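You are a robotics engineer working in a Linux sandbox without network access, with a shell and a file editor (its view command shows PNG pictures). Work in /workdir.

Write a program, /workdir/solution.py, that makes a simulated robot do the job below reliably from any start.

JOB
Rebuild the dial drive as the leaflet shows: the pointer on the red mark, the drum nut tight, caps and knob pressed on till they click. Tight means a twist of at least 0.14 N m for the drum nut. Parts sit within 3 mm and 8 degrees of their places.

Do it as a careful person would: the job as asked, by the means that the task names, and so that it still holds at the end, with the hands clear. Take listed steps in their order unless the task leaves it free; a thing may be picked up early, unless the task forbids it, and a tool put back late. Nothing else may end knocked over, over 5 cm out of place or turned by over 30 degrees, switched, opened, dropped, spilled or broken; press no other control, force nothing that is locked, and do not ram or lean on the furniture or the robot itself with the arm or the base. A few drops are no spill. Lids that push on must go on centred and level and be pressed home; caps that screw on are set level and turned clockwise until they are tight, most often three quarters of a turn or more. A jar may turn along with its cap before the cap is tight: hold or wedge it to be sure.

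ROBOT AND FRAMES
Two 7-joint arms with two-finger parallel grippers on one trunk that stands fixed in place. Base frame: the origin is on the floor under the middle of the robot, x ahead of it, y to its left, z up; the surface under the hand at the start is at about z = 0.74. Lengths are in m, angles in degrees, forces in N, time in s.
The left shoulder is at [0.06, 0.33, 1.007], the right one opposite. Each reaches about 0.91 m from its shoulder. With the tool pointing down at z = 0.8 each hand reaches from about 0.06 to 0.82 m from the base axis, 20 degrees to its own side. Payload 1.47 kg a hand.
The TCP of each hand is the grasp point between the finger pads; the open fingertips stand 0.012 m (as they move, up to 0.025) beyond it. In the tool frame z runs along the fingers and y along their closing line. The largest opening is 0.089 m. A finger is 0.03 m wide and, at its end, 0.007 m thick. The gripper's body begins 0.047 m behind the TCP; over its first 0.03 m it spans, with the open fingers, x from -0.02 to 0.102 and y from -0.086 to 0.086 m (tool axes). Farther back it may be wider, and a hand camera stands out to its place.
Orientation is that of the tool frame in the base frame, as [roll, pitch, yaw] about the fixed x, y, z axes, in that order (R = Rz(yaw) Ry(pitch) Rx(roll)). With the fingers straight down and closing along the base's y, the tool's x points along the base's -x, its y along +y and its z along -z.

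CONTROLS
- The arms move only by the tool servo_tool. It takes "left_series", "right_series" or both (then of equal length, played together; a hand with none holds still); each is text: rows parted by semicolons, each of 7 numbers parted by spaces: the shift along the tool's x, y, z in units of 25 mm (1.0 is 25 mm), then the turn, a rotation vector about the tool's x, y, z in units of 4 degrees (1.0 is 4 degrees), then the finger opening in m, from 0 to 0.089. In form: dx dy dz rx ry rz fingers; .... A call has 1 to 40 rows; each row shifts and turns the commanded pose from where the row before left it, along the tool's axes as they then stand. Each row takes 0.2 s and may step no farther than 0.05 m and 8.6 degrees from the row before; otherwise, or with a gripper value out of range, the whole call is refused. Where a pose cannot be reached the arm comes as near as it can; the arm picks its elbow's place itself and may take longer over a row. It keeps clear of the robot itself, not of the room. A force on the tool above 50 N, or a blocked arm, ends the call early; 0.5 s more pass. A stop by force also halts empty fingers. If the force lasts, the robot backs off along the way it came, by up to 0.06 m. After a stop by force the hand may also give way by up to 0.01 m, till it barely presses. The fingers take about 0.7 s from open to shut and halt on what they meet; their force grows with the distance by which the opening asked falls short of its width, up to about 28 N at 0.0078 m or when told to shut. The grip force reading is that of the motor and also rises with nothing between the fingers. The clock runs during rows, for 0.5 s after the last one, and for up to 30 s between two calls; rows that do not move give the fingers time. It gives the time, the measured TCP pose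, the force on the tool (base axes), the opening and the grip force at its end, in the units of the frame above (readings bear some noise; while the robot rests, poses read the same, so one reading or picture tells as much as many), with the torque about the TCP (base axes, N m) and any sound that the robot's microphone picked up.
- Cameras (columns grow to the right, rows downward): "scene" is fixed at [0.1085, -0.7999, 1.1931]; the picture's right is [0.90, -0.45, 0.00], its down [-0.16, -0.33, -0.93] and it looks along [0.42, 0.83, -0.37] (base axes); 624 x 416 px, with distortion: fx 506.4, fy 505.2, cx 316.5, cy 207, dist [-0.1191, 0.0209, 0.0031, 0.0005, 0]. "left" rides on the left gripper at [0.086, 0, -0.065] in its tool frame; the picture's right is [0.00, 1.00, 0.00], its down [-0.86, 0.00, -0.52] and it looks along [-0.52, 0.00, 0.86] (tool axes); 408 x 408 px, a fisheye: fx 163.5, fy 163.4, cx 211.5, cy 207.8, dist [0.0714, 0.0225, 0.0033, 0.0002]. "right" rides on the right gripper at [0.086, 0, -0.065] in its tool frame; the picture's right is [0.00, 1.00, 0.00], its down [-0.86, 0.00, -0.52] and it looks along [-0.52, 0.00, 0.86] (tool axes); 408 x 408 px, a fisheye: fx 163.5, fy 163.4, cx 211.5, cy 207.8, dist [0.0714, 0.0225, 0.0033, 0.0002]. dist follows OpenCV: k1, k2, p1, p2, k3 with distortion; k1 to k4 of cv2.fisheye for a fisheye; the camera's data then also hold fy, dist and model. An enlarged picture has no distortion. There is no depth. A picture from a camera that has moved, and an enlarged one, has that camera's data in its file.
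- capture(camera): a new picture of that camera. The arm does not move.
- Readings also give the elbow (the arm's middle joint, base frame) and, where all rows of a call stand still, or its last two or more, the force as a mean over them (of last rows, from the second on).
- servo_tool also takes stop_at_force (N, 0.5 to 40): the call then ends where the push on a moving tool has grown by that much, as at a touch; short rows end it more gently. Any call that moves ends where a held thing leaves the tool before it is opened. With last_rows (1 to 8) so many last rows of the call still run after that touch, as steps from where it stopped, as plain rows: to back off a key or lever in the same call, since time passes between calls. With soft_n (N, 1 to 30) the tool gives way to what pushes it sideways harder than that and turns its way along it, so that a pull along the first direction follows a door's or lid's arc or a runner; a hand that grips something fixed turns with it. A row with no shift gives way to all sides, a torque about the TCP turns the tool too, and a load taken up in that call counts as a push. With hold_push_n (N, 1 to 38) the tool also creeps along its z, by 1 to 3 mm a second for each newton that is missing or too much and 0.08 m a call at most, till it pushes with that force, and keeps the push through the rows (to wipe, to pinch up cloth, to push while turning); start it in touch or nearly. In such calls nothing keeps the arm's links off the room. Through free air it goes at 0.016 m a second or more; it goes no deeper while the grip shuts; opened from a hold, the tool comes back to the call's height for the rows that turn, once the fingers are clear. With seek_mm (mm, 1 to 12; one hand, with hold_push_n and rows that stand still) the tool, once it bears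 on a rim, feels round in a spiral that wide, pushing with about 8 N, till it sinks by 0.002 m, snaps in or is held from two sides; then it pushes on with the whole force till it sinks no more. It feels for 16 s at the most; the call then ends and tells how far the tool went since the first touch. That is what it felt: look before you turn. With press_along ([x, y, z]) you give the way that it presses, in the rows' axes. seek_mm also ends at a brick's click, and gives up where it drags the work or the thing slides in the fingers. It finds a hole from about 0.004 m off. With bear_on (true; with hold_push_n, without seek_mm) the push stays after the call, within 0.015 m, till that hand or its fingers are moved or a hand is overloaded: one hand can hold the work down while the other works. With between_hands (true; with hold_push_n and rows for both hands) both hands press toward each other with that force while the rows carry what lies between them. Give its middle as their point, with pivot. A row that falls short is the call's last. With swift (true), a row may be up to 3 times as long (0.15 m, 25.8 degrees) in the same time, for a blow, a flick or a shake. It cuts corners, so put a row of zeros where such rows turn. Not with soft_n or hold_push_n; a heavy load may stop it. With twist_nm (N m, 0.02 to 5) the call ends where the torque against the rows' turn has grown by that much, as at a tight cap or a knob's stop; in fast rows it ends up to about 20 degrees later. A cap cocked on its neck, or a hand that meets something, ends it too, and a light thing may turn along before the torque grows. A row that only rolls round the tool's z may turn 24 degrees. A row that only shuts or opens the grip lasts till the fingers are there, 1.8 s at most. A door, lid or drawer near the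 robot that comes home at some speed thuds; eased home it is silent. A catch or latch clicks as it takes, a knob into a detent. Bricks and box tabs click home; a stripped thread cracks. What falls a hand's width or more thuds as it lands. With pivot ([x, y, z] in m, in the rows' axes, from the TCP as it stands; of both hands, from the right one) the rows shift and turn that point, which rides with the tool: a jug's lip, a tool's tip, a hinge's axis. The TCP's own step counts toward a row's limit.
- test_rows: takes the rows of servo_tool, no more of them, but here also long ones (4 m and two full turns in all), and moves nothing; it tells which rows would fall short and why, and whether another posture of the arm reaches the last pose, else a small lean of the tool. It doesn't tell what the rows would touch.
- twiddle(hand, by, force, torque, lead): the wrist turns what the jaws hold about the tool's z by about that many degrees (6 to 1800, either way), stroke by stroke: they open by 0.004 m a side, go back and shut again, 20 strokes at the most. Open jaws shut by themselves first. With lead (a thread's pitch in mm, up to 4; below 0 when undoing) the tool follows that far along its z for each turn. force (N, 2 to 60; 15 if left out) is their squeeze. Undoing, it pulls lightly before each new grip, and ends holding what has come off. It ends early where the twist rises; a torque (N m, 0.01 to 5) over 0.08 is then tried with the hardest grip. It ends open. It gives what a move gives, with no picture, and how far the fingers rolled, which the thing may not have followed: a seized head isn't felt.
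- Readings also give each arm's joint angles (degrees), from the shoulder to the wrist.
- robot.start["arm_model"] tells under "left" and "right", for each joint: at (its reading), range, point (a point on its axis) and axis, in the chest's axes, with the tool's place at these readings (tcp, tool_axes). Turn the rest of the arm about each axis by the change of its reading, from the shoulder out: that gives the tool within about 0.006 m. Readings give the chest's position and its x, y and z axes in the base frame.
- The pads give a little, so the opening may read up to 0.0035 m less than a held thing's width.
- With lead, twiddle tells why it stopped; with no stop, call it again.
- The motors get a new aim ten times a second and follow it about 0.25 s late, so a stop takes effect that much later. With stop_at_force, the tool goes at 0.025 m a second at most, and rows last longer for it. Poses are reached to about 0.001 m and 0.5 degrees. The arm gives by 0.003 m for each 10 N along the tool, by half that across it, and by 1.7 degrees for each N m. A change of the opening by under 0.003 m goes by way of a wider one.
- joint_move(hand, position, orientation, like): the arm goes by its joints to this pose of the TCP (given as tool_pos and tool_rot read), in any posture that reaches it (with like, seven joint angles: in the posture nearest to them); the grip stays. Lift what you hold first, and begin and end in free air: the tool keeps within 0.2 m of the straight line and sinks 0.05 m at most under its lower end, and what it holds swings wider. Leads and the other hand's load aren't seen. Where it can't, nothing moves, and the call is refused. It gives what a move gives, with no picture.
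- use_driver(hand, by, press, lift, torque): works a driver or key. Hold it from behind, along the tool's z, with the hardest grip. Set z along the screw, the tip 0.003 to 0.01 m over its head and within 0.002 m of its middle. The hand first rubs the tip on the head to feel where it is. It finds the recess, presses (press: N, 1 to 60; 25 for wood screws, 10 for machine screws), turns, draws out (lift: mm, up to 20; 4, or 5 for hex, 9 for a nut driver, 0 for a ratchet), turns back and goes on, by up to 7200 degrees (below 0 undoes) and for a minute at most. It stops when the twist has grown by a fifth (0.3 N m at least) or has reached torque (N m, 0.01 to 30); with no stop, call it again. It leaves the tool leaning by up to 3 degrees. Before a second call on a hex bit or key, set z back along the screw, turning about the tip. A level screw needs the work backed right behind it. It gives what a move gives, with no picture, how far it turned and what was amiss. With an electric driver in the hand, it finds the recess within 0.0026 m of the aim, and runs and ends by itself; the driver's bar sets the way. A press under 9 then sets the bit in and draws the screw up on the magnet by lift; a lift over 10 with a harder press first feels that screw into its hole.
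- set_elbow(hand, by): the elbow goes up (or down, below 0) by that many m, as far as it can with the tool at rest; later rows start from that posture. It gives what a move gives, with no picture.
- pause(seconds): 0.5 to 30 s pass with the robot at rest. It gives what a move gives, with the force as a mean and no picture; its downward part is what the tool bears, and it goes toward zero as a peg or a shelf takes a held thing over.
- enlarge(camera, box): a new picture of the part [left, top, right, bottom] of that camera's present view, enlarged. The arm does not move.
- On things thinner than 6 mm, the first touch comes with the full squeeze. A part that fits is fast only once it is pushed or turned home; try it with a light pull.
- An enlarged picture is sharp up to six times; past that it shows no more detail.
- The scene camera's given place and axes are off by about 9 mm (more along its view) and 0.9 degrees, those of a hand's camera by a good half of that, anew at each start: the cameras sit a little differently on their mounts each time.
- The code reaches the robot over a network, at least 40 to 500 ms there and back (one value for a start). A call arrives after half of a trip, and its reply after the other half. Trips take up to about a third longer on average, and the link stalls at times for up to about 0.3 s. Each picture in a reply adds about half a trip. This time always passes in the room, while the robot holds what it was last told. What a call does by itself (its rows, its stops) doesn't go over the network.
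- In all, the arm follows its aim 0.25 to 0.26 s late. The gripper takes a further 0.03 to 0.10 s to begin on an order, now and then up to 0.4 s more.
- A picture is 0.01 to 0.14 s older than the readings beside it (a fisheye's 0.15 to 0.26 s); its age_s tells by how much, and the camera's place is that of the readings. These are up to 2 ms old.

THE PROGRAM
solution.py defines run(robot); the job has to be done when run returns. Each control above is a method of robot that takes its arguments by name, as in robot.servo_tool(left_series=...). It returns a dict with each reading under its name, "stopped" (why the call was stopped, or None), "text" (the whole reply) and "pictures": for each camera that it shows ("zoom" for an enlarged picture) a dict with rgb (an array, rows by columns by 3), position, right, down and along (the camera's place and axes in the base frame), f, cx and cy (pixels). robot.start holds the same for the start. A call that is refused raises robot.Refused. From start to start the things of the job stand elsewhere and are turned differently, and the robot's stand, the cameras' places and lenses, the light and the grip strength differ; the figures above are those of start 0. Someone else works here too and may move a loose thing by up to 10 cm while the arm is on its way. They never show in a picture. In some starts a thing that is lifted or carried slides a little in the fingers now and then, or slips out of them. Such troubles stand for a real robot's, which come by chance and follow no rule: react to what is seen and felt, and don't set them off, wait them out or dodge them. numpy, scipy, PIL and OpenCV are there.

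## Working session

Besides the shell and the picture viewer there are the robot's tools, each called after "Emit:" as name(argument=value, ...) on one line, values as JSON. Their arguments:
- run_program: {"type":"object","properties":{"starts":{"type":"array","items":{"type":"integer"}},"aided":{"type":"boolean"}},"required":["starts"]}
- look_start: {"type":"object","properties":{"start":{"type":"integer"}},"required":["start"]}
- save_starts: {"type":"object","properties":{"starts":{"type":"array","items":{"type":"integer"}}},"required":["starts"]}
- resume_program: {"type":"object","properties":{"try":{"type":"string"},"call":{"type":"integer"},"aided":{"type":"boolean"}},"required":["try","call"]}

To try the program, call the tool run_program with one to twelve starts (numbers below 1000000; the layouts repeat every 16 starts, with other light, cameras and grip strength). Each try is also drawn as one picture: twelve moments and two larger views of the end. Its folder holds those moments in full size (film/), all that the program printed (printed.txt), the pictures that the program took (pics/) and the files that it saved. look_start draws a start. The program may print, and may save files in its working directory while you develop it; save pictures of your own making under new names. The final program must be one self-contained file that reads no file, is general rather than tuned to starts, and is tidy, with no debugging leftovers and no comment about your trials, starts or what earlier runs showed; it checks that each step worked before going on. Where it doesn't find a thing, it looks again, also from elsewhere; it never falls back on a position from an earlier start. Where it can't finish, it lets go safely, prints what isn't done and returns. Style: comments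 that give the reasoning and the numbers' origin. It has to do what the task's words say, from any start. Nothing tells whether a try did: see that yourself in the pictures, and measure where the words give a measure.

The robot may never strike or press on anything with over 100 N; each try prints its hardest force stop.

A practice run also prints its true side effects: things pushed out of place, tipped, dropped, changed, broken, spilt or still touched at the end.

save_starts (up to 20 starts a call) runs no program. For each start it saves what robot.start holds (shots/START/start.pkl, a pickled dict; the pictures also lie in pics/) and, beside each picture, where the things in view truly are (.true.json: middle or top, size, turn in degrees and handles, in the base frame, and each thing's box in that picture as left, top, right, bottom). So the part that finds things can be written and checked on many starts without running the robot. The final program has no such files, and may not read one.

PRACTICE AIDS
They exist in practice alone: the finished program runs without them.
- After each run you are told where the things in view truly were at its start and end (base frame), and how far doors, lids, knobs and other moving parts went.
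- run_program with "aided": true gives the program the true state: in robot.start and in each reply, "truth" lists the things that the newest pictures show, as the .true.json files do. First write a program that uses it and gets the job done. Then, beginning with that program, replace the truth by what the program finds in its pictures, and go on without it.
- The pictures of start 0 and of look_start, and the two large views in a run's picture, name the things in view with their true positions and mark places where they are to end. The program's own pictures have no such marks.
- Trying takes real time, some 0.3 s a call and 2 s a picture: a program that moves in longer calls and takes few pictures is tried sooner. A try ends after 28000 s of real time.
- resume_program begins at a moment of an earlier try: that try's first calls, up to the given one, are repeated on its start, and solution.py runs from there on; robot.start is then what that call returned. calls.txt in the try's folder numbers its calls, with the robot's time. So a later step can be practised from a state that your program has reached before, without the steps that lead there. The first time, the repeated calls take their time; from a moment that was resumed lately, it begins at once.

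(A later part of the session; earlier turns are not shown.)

```bash
cd /workdir; sed -n 520,1060p solution.py
```

```text
            for thickness, end in ((0.009, tip + MM), (0.018, tip - 0.018), (0.045, tip - 0.045)):
                low, high = sorted((sign * (side - 0.5 * MM), sign * (side + thickness)))
                hidden |= crosses_box(eye, points, (-0.0165, low, -0.06), (0.0165, high, end))[0]
        return hidden

    def sees(self, points, things=()):
        """Which points are in the picture, and behind neither the hand nor one of the things."""
        seen = self.holds(self.project(points)) & ~self.behind_hand(points)
        for thing in things:
            back = inv(thing.pose)
            seen &= ~thing.shape.hides(apply(back, points), apply(back, self.eye))
        return seen

    def across(self, points, tangents, pose=None):
        """Where edge points lie in the picture, and the edges' normals there."""
        pixels = self.project(points, pose)
        along = unit(self.project(points + 1e-4 * tangents, pose) - pixels)
        return pixels, np.stack([along[..., 1], -along[..., 0]], -1)

    def profiles(self, pixels, normals, reach):
        """Tones along each normal at half-pixel steps, averaged over 3 pixels along the edge."""
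        steps = np.arange(-2 * reach - 3, 2 * reach + 4) / 2
        line = pixels[:, None] + normals[:, None] * steps[:, None]
        along = (normals[:, ::-1] * (1, -1))[:, None]
        return sum(self.sample(self.tone, line + k * along) for k in (-1, 0, 1)) / 3, steps[3:-3]


def doubled(directions):
    """A direction in a picture with its angle doubled, so that opposite ones are alike and square ones opposed."""
    x, y = np.moveaxis(directions, -1, 0)
    return np.stack([x * x - y * y, 2 * x * y], -1)


def edge_field(tone, blur):
    """The doubled normals of a picture's edges, each edge worth up to 1 and spread by `blur` pixels.  Summed
    along an outline, edges that follow it add up while clutter cancels out."""
    dx, dy = (cv2.Sobel(tone, cv2.CV_32F, *order, scale=1 / 8) for order in ((1, 0), (0, 1)))
    crest = cv2.Canny((1000 * dx).astype(np.int16), (1000 * dy).astype(np.int16), 8, 14, L2gradient=True) > 0
    power = (dx * dx + dy * dy).mean(-1, keepdims=True)
    field = doubled(np.stack([dx, dy], -1)).mean(2) / (power + 0.02 ** 2) * crest[..., None]
    field = cv2.GaussianBlur(field, (0, 0), blur) * (2.5 * blur)
    return field / np.maximum(1, np.linalg.norm(field, axis=-1, keepdims=True))


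def likeness(tone, colour):
    """1 where red / green and green / blue (as logarithms) lie within the colour's ranges, fading to 0."""
    ratios = tone[..., :2] - tone[..., 1:]
    low, high = np.array(colour, np.float32).T
    return np.clip(1 - np.maximum(low - ratios, ratios - high).max(-1) / 0.07, 0, 1)


def flat_grid(frame, half, cell):
    """A grid of points in the frame's xy plane, round its origin."""
    x, y = (np.arange(-round(h / cell), round(h / cell) + 1) * cell for h in np.broadcast_to(half, 2))
    return apply(frame, np.dstack(np.meshgrid(x, y, [0.0])))


def peaks(response, steps, weights=1.0):
    """Place (finer than a step) and height of each row's best peak; the height is 0 where there is none."""
    inner = response[:, 1:-1]
    is_peak = (inner >= response[:, :-2]) & (inner > response[:, 2:])
    best = np.where(is_peak, (response * weights)[:, 1:-1], -np.inf).argmax(1) + 1
    rows = np.arange(len(best))
    before, height, after = (response[rows, best + k] for k in (-1, 0, 1))
    fine = np.clip(0.5 * (before - after) / np.minimum(before - 2 * height + after, -1e-9), -1, 1)
    return steps[best] + 0.5 * fine, np.where(is_peak.any(1), height, 0.0)


# ---------------------------------------------------------------- the chassis
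# Its frame lies in the middle of the plate's top: x runs along the dial toward the high numbers, y toward
# the rail.  All sizes are measured, by triangulation in close pictures.

TABLE_Z = 0.74  # a first guess only; the calibration measures the real height
BOARD_THICK, PLATE_THICK = 0.011, 0.020
BOARD_HALF = np.array([0.165, 0.28])
PLATE_HALF = np.array([0.130, 0.061])
DIAL_HALF_LENGTH, DIAL_Y = 0.088, (0.011, 0.035)
DIAL_MIDDLE = np.array([0.0, 0.023, 0.0])
RAIL_Y, RAIL_HEIGHT = 0.043, 0.012


class Post:
    def __init__(self, x, y, collar, seat, radius, top):
        """In mm: place, corner radius and height of the hexagonal collar, radius and height of the pin."""
        self.foot, self.top = np.array([x, y, 0]) * MM, top * MM
        self.piece = Turned([(collar, 0), (collar, seat), (radius, seat), (radius, top)], at=(x, y))


AXLES = [Post(x, y, 5.7, 6, 2, 22) for x, y in ((-112, 43), (8, -9), (112, 43))]
DRUM_SHAFT = Post(-62, -19, 10.2, 6, 3, 40)
DRIVE_SHAFT = Post(72, -25, 9.2, 4, 3, 29)
RAIL = Block((-88, 41.5, 0), (88, 44.5, 12))
FITTINGS = Shape(RAIL, *(post.piece for post in AXLES + [DRUM_SHAFT, DRIVE_SHAFT]))


def dial_marks():
    """Points and tangents of the black dial's border (clockwise) and of its white ticks (every 8 mm),
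    and which of them are ticks."""
    half, (near, far) = DIAL_HALF_LENGTH, DIAL_Y
    marks = []
    for x in np.linspace(-0.97, 0.97, 44) * half:
        marks += [(x, far, 1, 0, 0), (x, near, -1, 0, 0)]
    for y in np.linspace(near + 2 * MM, far - 2 * MM, 10):
        marks += [(-half, y, 0, 1, 0), (half, y, 0, -1, 0)]
    marks += [(x * MM, y * MM, 0, 1, 1) for x in range(-80, 81, 8) for y in (25.5, 28.2)]
    marks = np.array(marks)
    zero = np.zeros(len(marks))
    return np.c_[marks[:, :2], zero], np.c_[marks[:, 2:4], zero], marks[:, 4] > 0


DIAL_POINTS, DIAL_TANGENTS, DIAL_TICKS = dial_marks()
DIAL_ENDS = np.array([DIAL_POINTS[:, 0] == sign * DIAL_HALF_LENGTH for sign in (-1, 1)])


def dial_marks_in_sight(view, chassis, things):
    """Which of the dial's marks are in the picture and not behind the hand, the fittings or these things."""
    points = apply(chassis, DIAL_POINTS)
    return view.sees(points, things) & ~FITTINGS.hides(DIAL_POINTS, apply(inv(chassis), view.eye))


def match_dial(view, chassis, wanted, reach, pose):
    """Find the wanted marks within `reach` pixels of where a camera at this pose would have them.
    Returns the numbers of the marks found, their pixels and their normals."""
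    pixels, normals = view.across(apply(chassis, DIAL_POINTS), DIAL_TANGENTS @ chassis[:3, :3].T, pose)
    tones, steps = view.profiles(pixels, normals, reach)
    light = tones[..., :2].mean(-1)
    border = light[:, 5:-1] - light[:, 1:-5]  # the brass outside is lighter than the dial
    tick = light[:, 3:-3] - np.maximum(light[:, :-6], light[:, 6:])
    offset, strength = peaks(np.where(DIAL_TICKS[:, None], tick, border), steps)
    good = np.flatnonzero(wanted & (strength > 0.08) & view.holds(pixels))
    return good, (pixels + normals * offset[:, None])[good], normals[good]


def dial_misfit(view, chassis, match, pose=None):
    marks, pixels, normals = match
    return ((view.project(apply(chassis, DIAL_POINTS[marks]), pose) - pixels) * normals).sum(1)


def dial_picture(x, y):
    """How the middle of the chassis looks from above at these places, as darkness and redness."""
    dial = (abs(x) < DIAL_HALF_LENGTH) & (y > DIAL_Y[0]) & (y < DIAL_Y[1])
    rail = (abs(x) < DIAL_HALF_LENGTH) & (abs(y - RAIL_Y) < 3 * MM)
    plate = (abs(x) < PLATE_HALF[0]) & (abs(y) < PLATE_HALF[1])
    return np.dstack([plate & ~dial & ~rail, dial]).astype(np.float32)


def search_dial(view, middle, span, yaws, cell):
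    """Try the chassis at these yaws within `span` of the middle, on the picture redrawn as from above.
    Returns the best correlation and its frame."""
    half = PLATE_HALF + 0.01
    model = dial_picture(*np.meshgrid(np.arange(-half[0], half[0], cell), np.arange(-half[1], half[1], cell)))
    model -= model.mean((0, 1))
    grid = np.dstack(np.meshgrid(np.arange(-half[0] - span, half[0] + span, cell),
                                 np.arange(-half[1] - span, half[1] + span, cell), [0.0]))
    red, green, blue = np.moveaxis(view.tone, -1, 0)
    brass = np.clip(np.minimum(3 * (red - green) + 0.6, 3 * (green - blue) - 0.9), 0, 1)
    brass = np.maximum(brass, view.rgb[..., :2].min(-1) > 245)  # glare bleaches the brass
    light = (red + green) / 2
    dark = np.clip(2 * (cv2.morphologyEx(light, cv2.MORPH_CLOSE, np.ones((61, 61))) - light), 0, 1) * (1 - brass)
    looks = np.dstack([brass, dark]).astype(np.float32)
    best = (-1.0, None)
    for yaw in yaws:
        frame = shift(*middle) @ turn_z(yaw)
        points = apply(frame, grid)
        pixels = view.project(points)
        above = view.sample(looks, pixels)
        above[~view.holds(pixels, 0)] = 0.3
        score = cv2.matchTemplate(above, model, cv2.TM_CCORR) / (model ** 2).sum()
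        row, column = np.unravel_index(score.argmax(), score.shape)
        if score[row, column] > best[0]:
            best = (float(score[row, column]), frame @ shift(column * cell - span, row * cell - span))
    return best


def lock_on_dial(view, chassis, things=(), rough=True):
    """Fit the camera's pose to the dial, from a guess good to 2 mm or, if rough, 4 mm.  Returns the marks that
    agree, or None."""
    six = np.zeros(6)
    stiffness = np.repeat([30.0, 15.0], 3)  # holds what a partly seen dial leaves open
    pixel = np.linalg.norm(view.eye - chassis[:3, 3]) / view.f
    in_sight = dial_marks_in_sight(view, chassis, things)
    # A far search would take one tick for the next, so it goes by the border alone.
    passes = [(round(4 * MM / pixel), in_sight & ~DIAL_TICKS)] * rough
    for reach, wanted in passes + [(round(2.5 * MM / pixel), in_sight), (3, in_sight), (2, in_sight)]:
        match = match_dial(view, chassis, wanted, reach, view.pose @ nudge(six))
        if len(match[0]) < 25:
            return None

        def misfit(six):
            return np.r_[dial_misfit(view, chassis, match, view.pose @ nudge(six)), stiffness * six]

        six = least_squares(misfit, six, loss="cauchy", f_scale=reach / 5, x_scale=MM, max_nfev=12).x
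    good = abs(misfit(six)[:-6]) < 0.6
    found = np.isin(np.arange(len(in_sight)), match[0][good])
    # The long borders would fit anywhere along the dial, and the ticks every 8 mm; only an end proves the place.
    # With that proof, fewer marks will do: a fallen drum may hide the other end and a third of the rest.
    if rough and (found & DIAL_ENDS).sum(1).max() < 5:
        return None
    for marks, least in ((DIAL_TICKS, 8), (in_sight, 25)):
        if (found & marks).sum() < max(least, (0.45 if rough else 0.65) * (in_sight & marks).sum()):
            return None
    return tuple(item[good] for item in match)


def find_dial(view, guess, span, things=(), rises=(0,)):
    """The dial in a close picture: a rough frame of the chassis and the marks, or None.  It is tried at each
    of the `rises` (mm) above the guess, and last just as guessed."""
    yaws = heading(guess[:3, 0]) + np.arange(-6, 6.1, 1.5)
    tries = [search_dial(view, guess[:3, 3] + rise * MM * UP, span, yaws, 1.5 * MM) for rise in rises]
    for _, frame in sorted(tries, key=lambda item: -item[0]) + [(None, guess)]:
        match = lock_on_dial(view, frame, things)
        if match:
            return frame, match
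    return None


def place_chassis(view, chassis, match):
    """The chassis slid and turned on the board to suit the marks that a calibrated camera found."""
    def moved(x):
        return chassis @ nudge(np.r_[x[:2], 0, 0, 0, x[2]])

    return moved(least_squares(lambda x: dial_misfit(view, moved(x), match), np.zeros(3), loss="soft_l1", x_scale=MM).x)


def find_red_mark(view, chassis):
    """Where along the dial the red mark lies, or None.  The mark is 6 mm wide."""
    along = np.arange(-DIAL_HALF_LENGTH, DIAL_HALF_LENGTH, 0.25 * MM)
    points = apply(chassis, np.c_[along, 0 * along + 0.027, 0 * along])
    tone = view.sample(view.tone, view.project(points))
    redness = np.convolve((tone[:, 0] - tone[:, 1]) * view.sees(points), np.hanning(33) / 16, "same")
    return along[redness.argmax()] if redness.max() > 0.5 else None


def calibrate(chassis, sightings):
    """Solve for the chassis and the cameras' mounts together, from (view, match) pairs.  The pictures differ
    in roll and lean, which tells a camera's error from the chassis's place."""
    arms = list({view.arm.side: view.arm for view, _ in sightings}.values())

    def unpack(x):
        return chassis @ nudge(np.r_[x[:3], 0, 0, x[3]]), dict(zip(arms, map(nudge, x[4:].reshape(-1, 6))))

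    def misfit(x):
        frame, mounts = unpack(x)
        # A view's marks share its pose error, so each view counts alike however many it has.
        rows = [dial_misfit(view, frame, match, view.given @ mounts[view.arm]) * 10 / math.sqrt(len(match[0]))
                for view, match in sightings]
        # The mounts are off by about 5 mm and 0.5 degrees, as the robot's description says.
        return np.concatenate(rows + [x[4:] / np.tile(np.repeat([5 * MM, 0.009], 3), len(arms))])

    start = np.concatenate([np.zeros(4)] + [np.r_[arm.mount[:3, 3], rotvec(arm.mount)] for arm in arms])
    frame, mounts = unpack(least_squares(misfit, start, loss="soft_l1", x_scale=MM).x)
    for arm, mount in mounts.items():
        arm.mount = mount
    return frame


# ---------------------------------------------------------------- the parts
# A part's frame lies in the middle of its underside, z up as it is fitted.  The sizes are measured, by
# fitting these outlines to close pictures.

class Kind(Shape):
    CELLS = 13  # cells of a template to the part's radius

    def __init__(self, name, *pieces, colour, reversible=False, shiny=False):
        super().__init__(*pieces)
        self.name, self.colour, self.reversible, self.shiny = name, colour, reversible, shiny
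        self.round = isinstance(pieces[0], Turned)
        self.height, self.width = self.high[2], self.high[0] - self.low[0]
        self.middle = np.array([0, 0, self.height / 2])
        self.radius = np.linalg.norm(self.surface - self.middle, axis=1).max()
        self.sample = self.surface[np.random.default_rng(0).choice(len(self.surface), 400, replace=False)]

    def likeness(self, tone):
        """How well the tones suit the part.  Where brass mirrors the lamp it is burnt out, to 225 or more."""
        burnt = tone[..., :2].min(-1) > math.log(220 + 15)
        return np.maximum(likeness(tone, self.colour), np.float32(0.7 * self.shiny) * burnt)

    def templates(self):
        """How the part looks from all sides, 15 degrees apart: its turns (in a camera's axes), and for each
        a flattened picture of its edges and one of its area."""
        size, cell, turns, edges, areas = 2 * self.CELLS + 1, self.radius / self.CELLS, [], [], []
        for polar in range(0, 91 if self.reversible else 181, 15):
            count = max(1, round(24 * math.sin(math.radians(polar))))
            for azimuth in np.arange(1 if self.round else count) * 360 / count:
                toward = turn_z(azimuth) @ turn_y(polar)
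                points, tangents = self.edges(self.middle + 0.25 * toward[:3, 2])
                spins = count if self.round else 20
                for spin in np.arange(spins) * 360 / spins:
                    turned = inv(toward @ turn_x(180) @ turn_z(spin))

                    def cells(points):
                        local = apply(turned, points - self.middle)
                        place = np.rint(local[:, :2] / (1 + local[:, 2:] / 0.25) / cell).astype(int) + self.CELLS
                        return np.clip(place, 0, size - 1) @ (1, size)

                    edge, area = np.zeros((size * size, 2), np.float32), np.zeros(size * size, np.float32)
                    np.add.at(edge, cells(points), -doubled(unit(apply(turned, tangents)[:, :2])) / len(points))
                    area[cells(self.sample)] = 1
                    turns.append(turned)
                    edges.append(edge.T.ravel())
                    areas.append(area / area.sum())
        return turns, np.array(edges), np.array(areas)


# The colours are ranges of log(red / green) and log(green / blue) that hold under warm and cold light.
PULLEY = Kind("pulley", Turned([(11.5, 0), (11.5, 2.6), (9.5, 2.6), (9.5, 6.4), (11.5, 6.4), (11.5, 9)],
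                               [(3, 0), (11.5, 0), (11.5, 2.6), (11.5, 6.4), (11.5, 9), (3, 9)]),
              colour=[(-0.05, 0.16), (-0.03, 0.3)], reversible=True)
CAP = Kind("cap", Turned([(6.45, 0), (6.45, 10.4), (5, 12)], [(3, 0), (6.45, 0), (6.45, 10.4), (5, 12)]),
           colour=[(0.33, 1.5), (-0.05, 0.33)])
POINTER = Kind("pointer", Block((-13, -8, 9.5), (13, 8, 17), 1.5), Block((-13, -8, 0), (13, -1.8, 9.5), 0.6),
               Block((-13, 1.8, 0), (13, 8, 9.5), 0.6), Block((-0.8, -27, 1.5), (0.8, -7, 3.7), 0.2),
               colour=[(0.25, 0.85), (0.38, 1.3)])
FLYWHEEL = Kind("flywheel", Turned([(23.95, 0), (23.95, 14)], [(4.2, 0), (23.95, 0), (23.95, 14), (4.2, 14)]),
                colour=[(-0.07, 0.12), (-0.04, 0.2)], reversible=True)
DRUM = Kind("drum", Turned([(28.9, 0), (28.9, 9), (11, 9), (11, 20)],
                           [(4.2, 0), (28.9, 0), (28.9, 9), (11, 9), (11, 20), (3.2, 20)]),
            colour=[(-0.14, 0.03), (-0.07, 0.15)])
KNOB = Kind("knob", Turned([(15.65, 0), (15.65, 18), (13.7, 20)], [(4.2, 0), (15.65, 0), (15.65, 18), (13.7, 20)]),
            colour=[(-0.1, 0.16), (-0.05, 0.25)])
NUT = Kind("nut", Turned([(7, 0), (7, 4), (10.8, 4), (10.8, 13)], [(3.3, 0), (7, 0), (10.8, 4), (10.8, 13), (3.3, 13)]),
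           colour=[(-0.1, 0.4), (0.42, 1.2)], shiny=True)


DIRECTIONS = np.array([turn_z(angle)[:2, 0] for angle in range(0, 180, 15)]).T
# What is left of the cameras' errors makes two pictures disagree, by up to 0.4 mm each.
SLACK = np.array([(0, 0)] + [0.4 * MM * turn_z(angle)[:2, 0] for angle in range(0, 360, 60)])


class Thing:
    def __init__(self, shape, pose):
        self.shape, self.pose = shape, pose
        self.flat = False  # whether it lies squarely on the ground
        self.views = []  # the close pictures in which it was checked

    @property
    def middle(self):
        return apply(self.pose, self.shape.middle)

    @property
    def top(self):
        return apply(self.pose, self.shape.sample)[:, 2].max()

    @property
    def standing(self):
        """Whether it lies flat, the way up that it is fitted."""
        return self.flat and (tilt(self.pose) < 1 or self.shape.reversible and tilt(self.pose) > 179)

    def turn_from(self, other):
        """Degrees between the two, not counting turns that leave the part as it is."""
        if not self.shape.round:
            return apart(self.pose, other.pose)[1]
        angle = tilt(inv(other.pose) @ self.pose)
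        return min(angle, 180 - angle) if self.shape.reversible else angle

    def overlap(self, others):
        """The largest share of this thing's surface that lies within one of the others."""
        points = apply(self.pose, self.shape.sample)
        return max([other.shape.inside(apply(inv(other.pose), points)).mean() for other in others], default=0.0)

    def edges(self, view, others):
        """Points and tangents (base frame) of the edges that the view should show."""
        points, tangents = self.shape.edges(apply(inv(self.pose), view.eye))
        points, tangents = apply(self.pose, points), tangents @ self.pose[:3, :3].T
        seen = view.sees(points, others)
        return points[seen], tangents[seen]

    def evidence(self, views, others=()):
        """How well the pictures bear the thing out: about 0.7 for a real one, below 0.4 by chance."""
        edge, colour = [], []
        for view in views:
            points, tangents = self.edges(view, others)
            body = apply(self.pose, self.shape.sample[:120])
            body = body[view.sees(body, others)]
            if len(points) > 20 and len(body) > 20:
                pixels, normals = view.across(points, tangents)
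                slack = SLACK * (len(views) > 1) * view.f / np.linalg.norm(view.eye - self.middle)
                found = max((view.sample(view.field, pixels + slack[:, None]) * doubled(normals)).sum(-1), key=np.sum)
                # A tray's rim would pass for a part on its side, but has no edges in one of the directions.
                weights = abs(normals @ DIRECTIONS) ** 8
                weakest = ((found @ weights + 3 * found.mean()) / (weights.sum(0) + 3)).min()
                edge.append(min(found.mean(), weakest + 0.35))
                colour.append(self.shape.likeness(view.sample(view.tone, view.project(body))).mean())
        # Glare and mirrored green spoil a part of the colour.
        return np.mean(edge) * min(1, 0.3 + 1.2 * np.mean(colour)) if edge else 0.0


def trace(view, points, tangents, reach):
    """Follow each edge point's normal to the nearest clear edge within `reach` (m).  Returns how far off that
    lies (m), how clear it is (0 to 1), and the direction in space in which the offset counts."""
    pixel = np.linalg.norm(points - view.eye, axis=1).mean() / view.f
    pixels, normals = view.across(points, tangents)
    tones, steps = view.profiles(pixels, normals, max(2, round(reach / pixel)))
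    contrast = np.sqrt(((tones[:, 5:-1] - tones[:, 1:-5]) ** 2).mean(-1))
    # The root keeps a strong edge next door from taking over.
    offset, height = peaks(contrast, steps, np.exp(-(steps / steps[-1]) ** 2) / np.sqrt(contrast + 1e-6))
    ways = unit(np.cross(tangents, points - view.eye))
    gain = ((view.project(points + 1e-4 * ways) - pixels) * normals).sum(1) / 1e-4
    return offset / gain, height ** 2 / (height ** 2 + 0.05 ** 2), ways


FREE, FLAT = np.eye(6), np.eye(6)[[0, 1, 5]]


def fit(thing, views, others=(), freedom=FREE, reaches=(2.0, 1.4, 1.0, 0.7, 0.5, 0.5), stay=0.0):
    """Move the thing until its edges lie on those in the pictures.  The rows of `freedom` are the shifts and
    turns (base axes, about its middle) that it may make; `reaches` are in mm.  `stay` holds each of these moves
    back as much as so many edge points would."""
    thing, moved, stay = Thing(thing.shape, thing.pose), np.zeros(len(freedom)), stay * np.ones(len(freedom))
    for reach in np.multiply(reaches, MM):
        rows, offsets, weights = [], [], []
        for view in views:
            points, tangents = thing.edges(view, others)
            if len(points) > 5:
                offset, clear, ways = trace(view, points, tangents, reach)
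                rows.append(np.c_[ways, np.cross(points - thing.middle, ways)] @ freedom.T)
                offsets.append(offset)
                weights.append(clear * (view.f / np.linalg.norm(thing.middle - view.eye) / 5000) ** 2)
        if not rows:
            break
        rows, offsets, weights = map(np.concatenate, (rows, offsets, weights))
        damping = 0.05 * freedom @ np.diag([1, 1, 1] + [thing.shape.radius ** 2] * 3) @ freedom.T
        step = np.zeros(len(freedom))
        for _ in range(4):
            robust = weights / (1 + ((offsets - rows @ step) / (0.35 * reach)) ** 2)
            step = np.linalg.solve((rows.T * robust) @ rows + damping + np.diag(stay),
                                   (rows.T * robust) @ offsets - stay * moved)
        moved += step
        thing.pose = shift(*thing.middle) @ nudge(step @ freedom) @ shift(*-thing.middle) @ thing.pose
    return thing


def guesses(kind, view, point, span, count):
    """The poses within `span` of the line of sight through the point that best match the templates."""
    cell, size = kind.radius / kind.CELLS, 2 * kind.CELLS + 1
    facing = shift(*point) @ pointing(point - view.eye)
    border = math.ceil(span / cell)
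    tone, seen = view.redraw(flat_grid(facing, (kind.CELLS + border) * cell, cell / 2))
    field = (edge_field(tone, 1.5) * seen[..., None])[::2, ::2]
    colour = np.where(seen, kind.likeness(tone), np.float32(0.5))[::2, ::2]
    turns, edges, areas = kind.templates
    edge, area = (sliding_window_view(image, (size, size), (0, 1)).reshape((2 * border + 1) ** 2, -1) @ templates.T
                  for image, templates in ((field, edges), (colour, areas)))
    score = edge * (0.2 + area)
    found = []
    for k in np.argsort(-score.max(0)):
        row, column = np.subtract(divmod(score[:, k].argmax(), 2 * border + 1), border) * cell
        thing = Thing(kind, facing @ shift(column, row) @ turns[k] @ shift(*-kind.middle))
        if all(thing.turn_from(other) > 25 for other in found):
            found.append(thing)
        if len(found) == count:
            break
    return found


# ---------------------------------------------------------------- the bench

GREEN = [(-0.4, -0.12), (0.15, 0.45)]
BOARD = Shape(Block((-165, -280, -11), (165, 280, 0)))
PLATE = Shape(Block((-130, -61, -20), (130, 61, 0)))
# A stretch of the 50 mm rim beside the board, far enough from the board's edge to let a 30 mm finger in.
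RIM = Shape(Block((-60, 40, -11), (60, 44, 39)))


def find_board(views, chassis):
    """The green rectangle on which the chassis stands; its frame lies in its top, x away from the robot."""
    cell, best = 4 * MM, (-np.inf, None)
    middle = shift(*chassis[:3, 3] - PLATE_THICK * UP)
    grid = flat_grid(middle, 0.65, cell)
    green, looks = np.zeros(grid.shape[:2]), np.zeros(grid.shape[:2])
    for view in views:
        tone, seen = view.redraw(grid)
        green += (2 * likeness(tone, GREEN) - 1) * seen
        looks += seen
    green = (green / np.maximum(looks, 1)).astype(np.float32)
    for yaw in np.arange(-90, 90, 2.0):
        x, y, _ = np.moveaxis(abs(flat_grid(turn_z(-yaw), 0.36, cell)), -1, 0)
        beyond = np.maximum(x - BOARD_HALF[0], y - BOARD_HALF[1])
        score = cv2.matchTemplate(green, (np.sign(-beyond) * (abs(beyond) < 0.03)).astype(np.float32), cv2.TM_CCORR)
        row, column = np.subtract(np.unravel_index(score.argmax(), score.shape), len(score) // 2) * cell
        if score.max() > best[0]:
            best = score.max(), middle @ shift(column, row) @ turn_z(yaw)
    return refine_board(best[1], views)


def refine_board(board, views):
    """The share of green along short lines across the outline tells how far out each edge really lies."""
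    along = np.linspace(-0.95, 0.95, 60)
    rim = np.concatenate([np.c_[0 * along + sign, along][:, order] for sign in (-1, 1) for order in ((0, 1), (1, 0))])
    normals, rim = np.c_[np.trunc(rim), 0 * rim[:, 0]], np.c_[rim * BOARD_HALF, 0 * rim[:, 0]]
    for reach in (12 * MM, 5 * MM):
        rows = []
        for view in views:
            tone, seen = view.redraw(apply(board, rim + normals * np.linspace(-reach, reach, 25)[:, None, None]))
            green = likeness(tone, GREEN)
            good = seen.all(0) & (green[0] > 0.8) & (green[-1] < 0.2)
            rows.append(np.c_[normals[:, :2], np.cross(rim, normals)[:, 2], (2 * green.mean(0) - 1) * reach][good])
        rows = np.concatenate(rows)
        x, y, angle = least_squares(lambda move: np.r_[rows[:, :3] @ move - rows[:, 3], 0.01 * move], np.zeros(3),
                                    loss="cauchy", f_scale=MM).x
        board = board @ shift(x, y) @ turn_z(math.degrees(angle))
    return board


class Bench:
    """What is known of the things on the table."""

    def __init__(self, chassis, board):
        self.chassis, self.board = chassis, board
        self.loose, self.fitted = [], []
        self.rims = []  # where the fingers have made room beside the board
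        self.failed = []  # hand frames of grips that went wrong

    @property
    def table_z(self):
        return self.board[2, 3] - BOARD_THICK

    def things(self, but=None):
        fixed = [Thing(BOARD, self.board), Thing(PLATE, self.chassis), Thing(FITTINGS, self.chassis)]
        return fixed + self.rims + [thing for thing in self.fitted + self.loose if thing is not but]

    def move_chassis(self, frame):
        for thing in self.fitted:
            thing.pose = frame @ inv(self.chassis) @ thing.pose
        self.chassis = frame

    def off_board(self, points):
        """How far the points lie outside the board's outline; below 0 inside it."""
        return (abs(apply(inv(self.board), points)[..., :2]) - BOARD_HALF).max(-1)

    def off_plate(self, points):
        return (abs(apply(inv(self.chassis), points)[..., :2]) - PLATE_HALF).max(-1)

    def gutter(self, point):
        """If the point lies close beside the board, the frame of the board's edge there (y outward), else None."""
        x, y, _ = apply(inv(self.board), point)
        if abs(x) < BOARD_HALF[0] + 0.02 and 0 < abs(y) - BOARD_HALF[1] < 0.028:
            return self.board @ shift(x) @ turn_z(0 if y > 0 else 180) @ shift(y=BOARD_HALF[1])
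        return None
```

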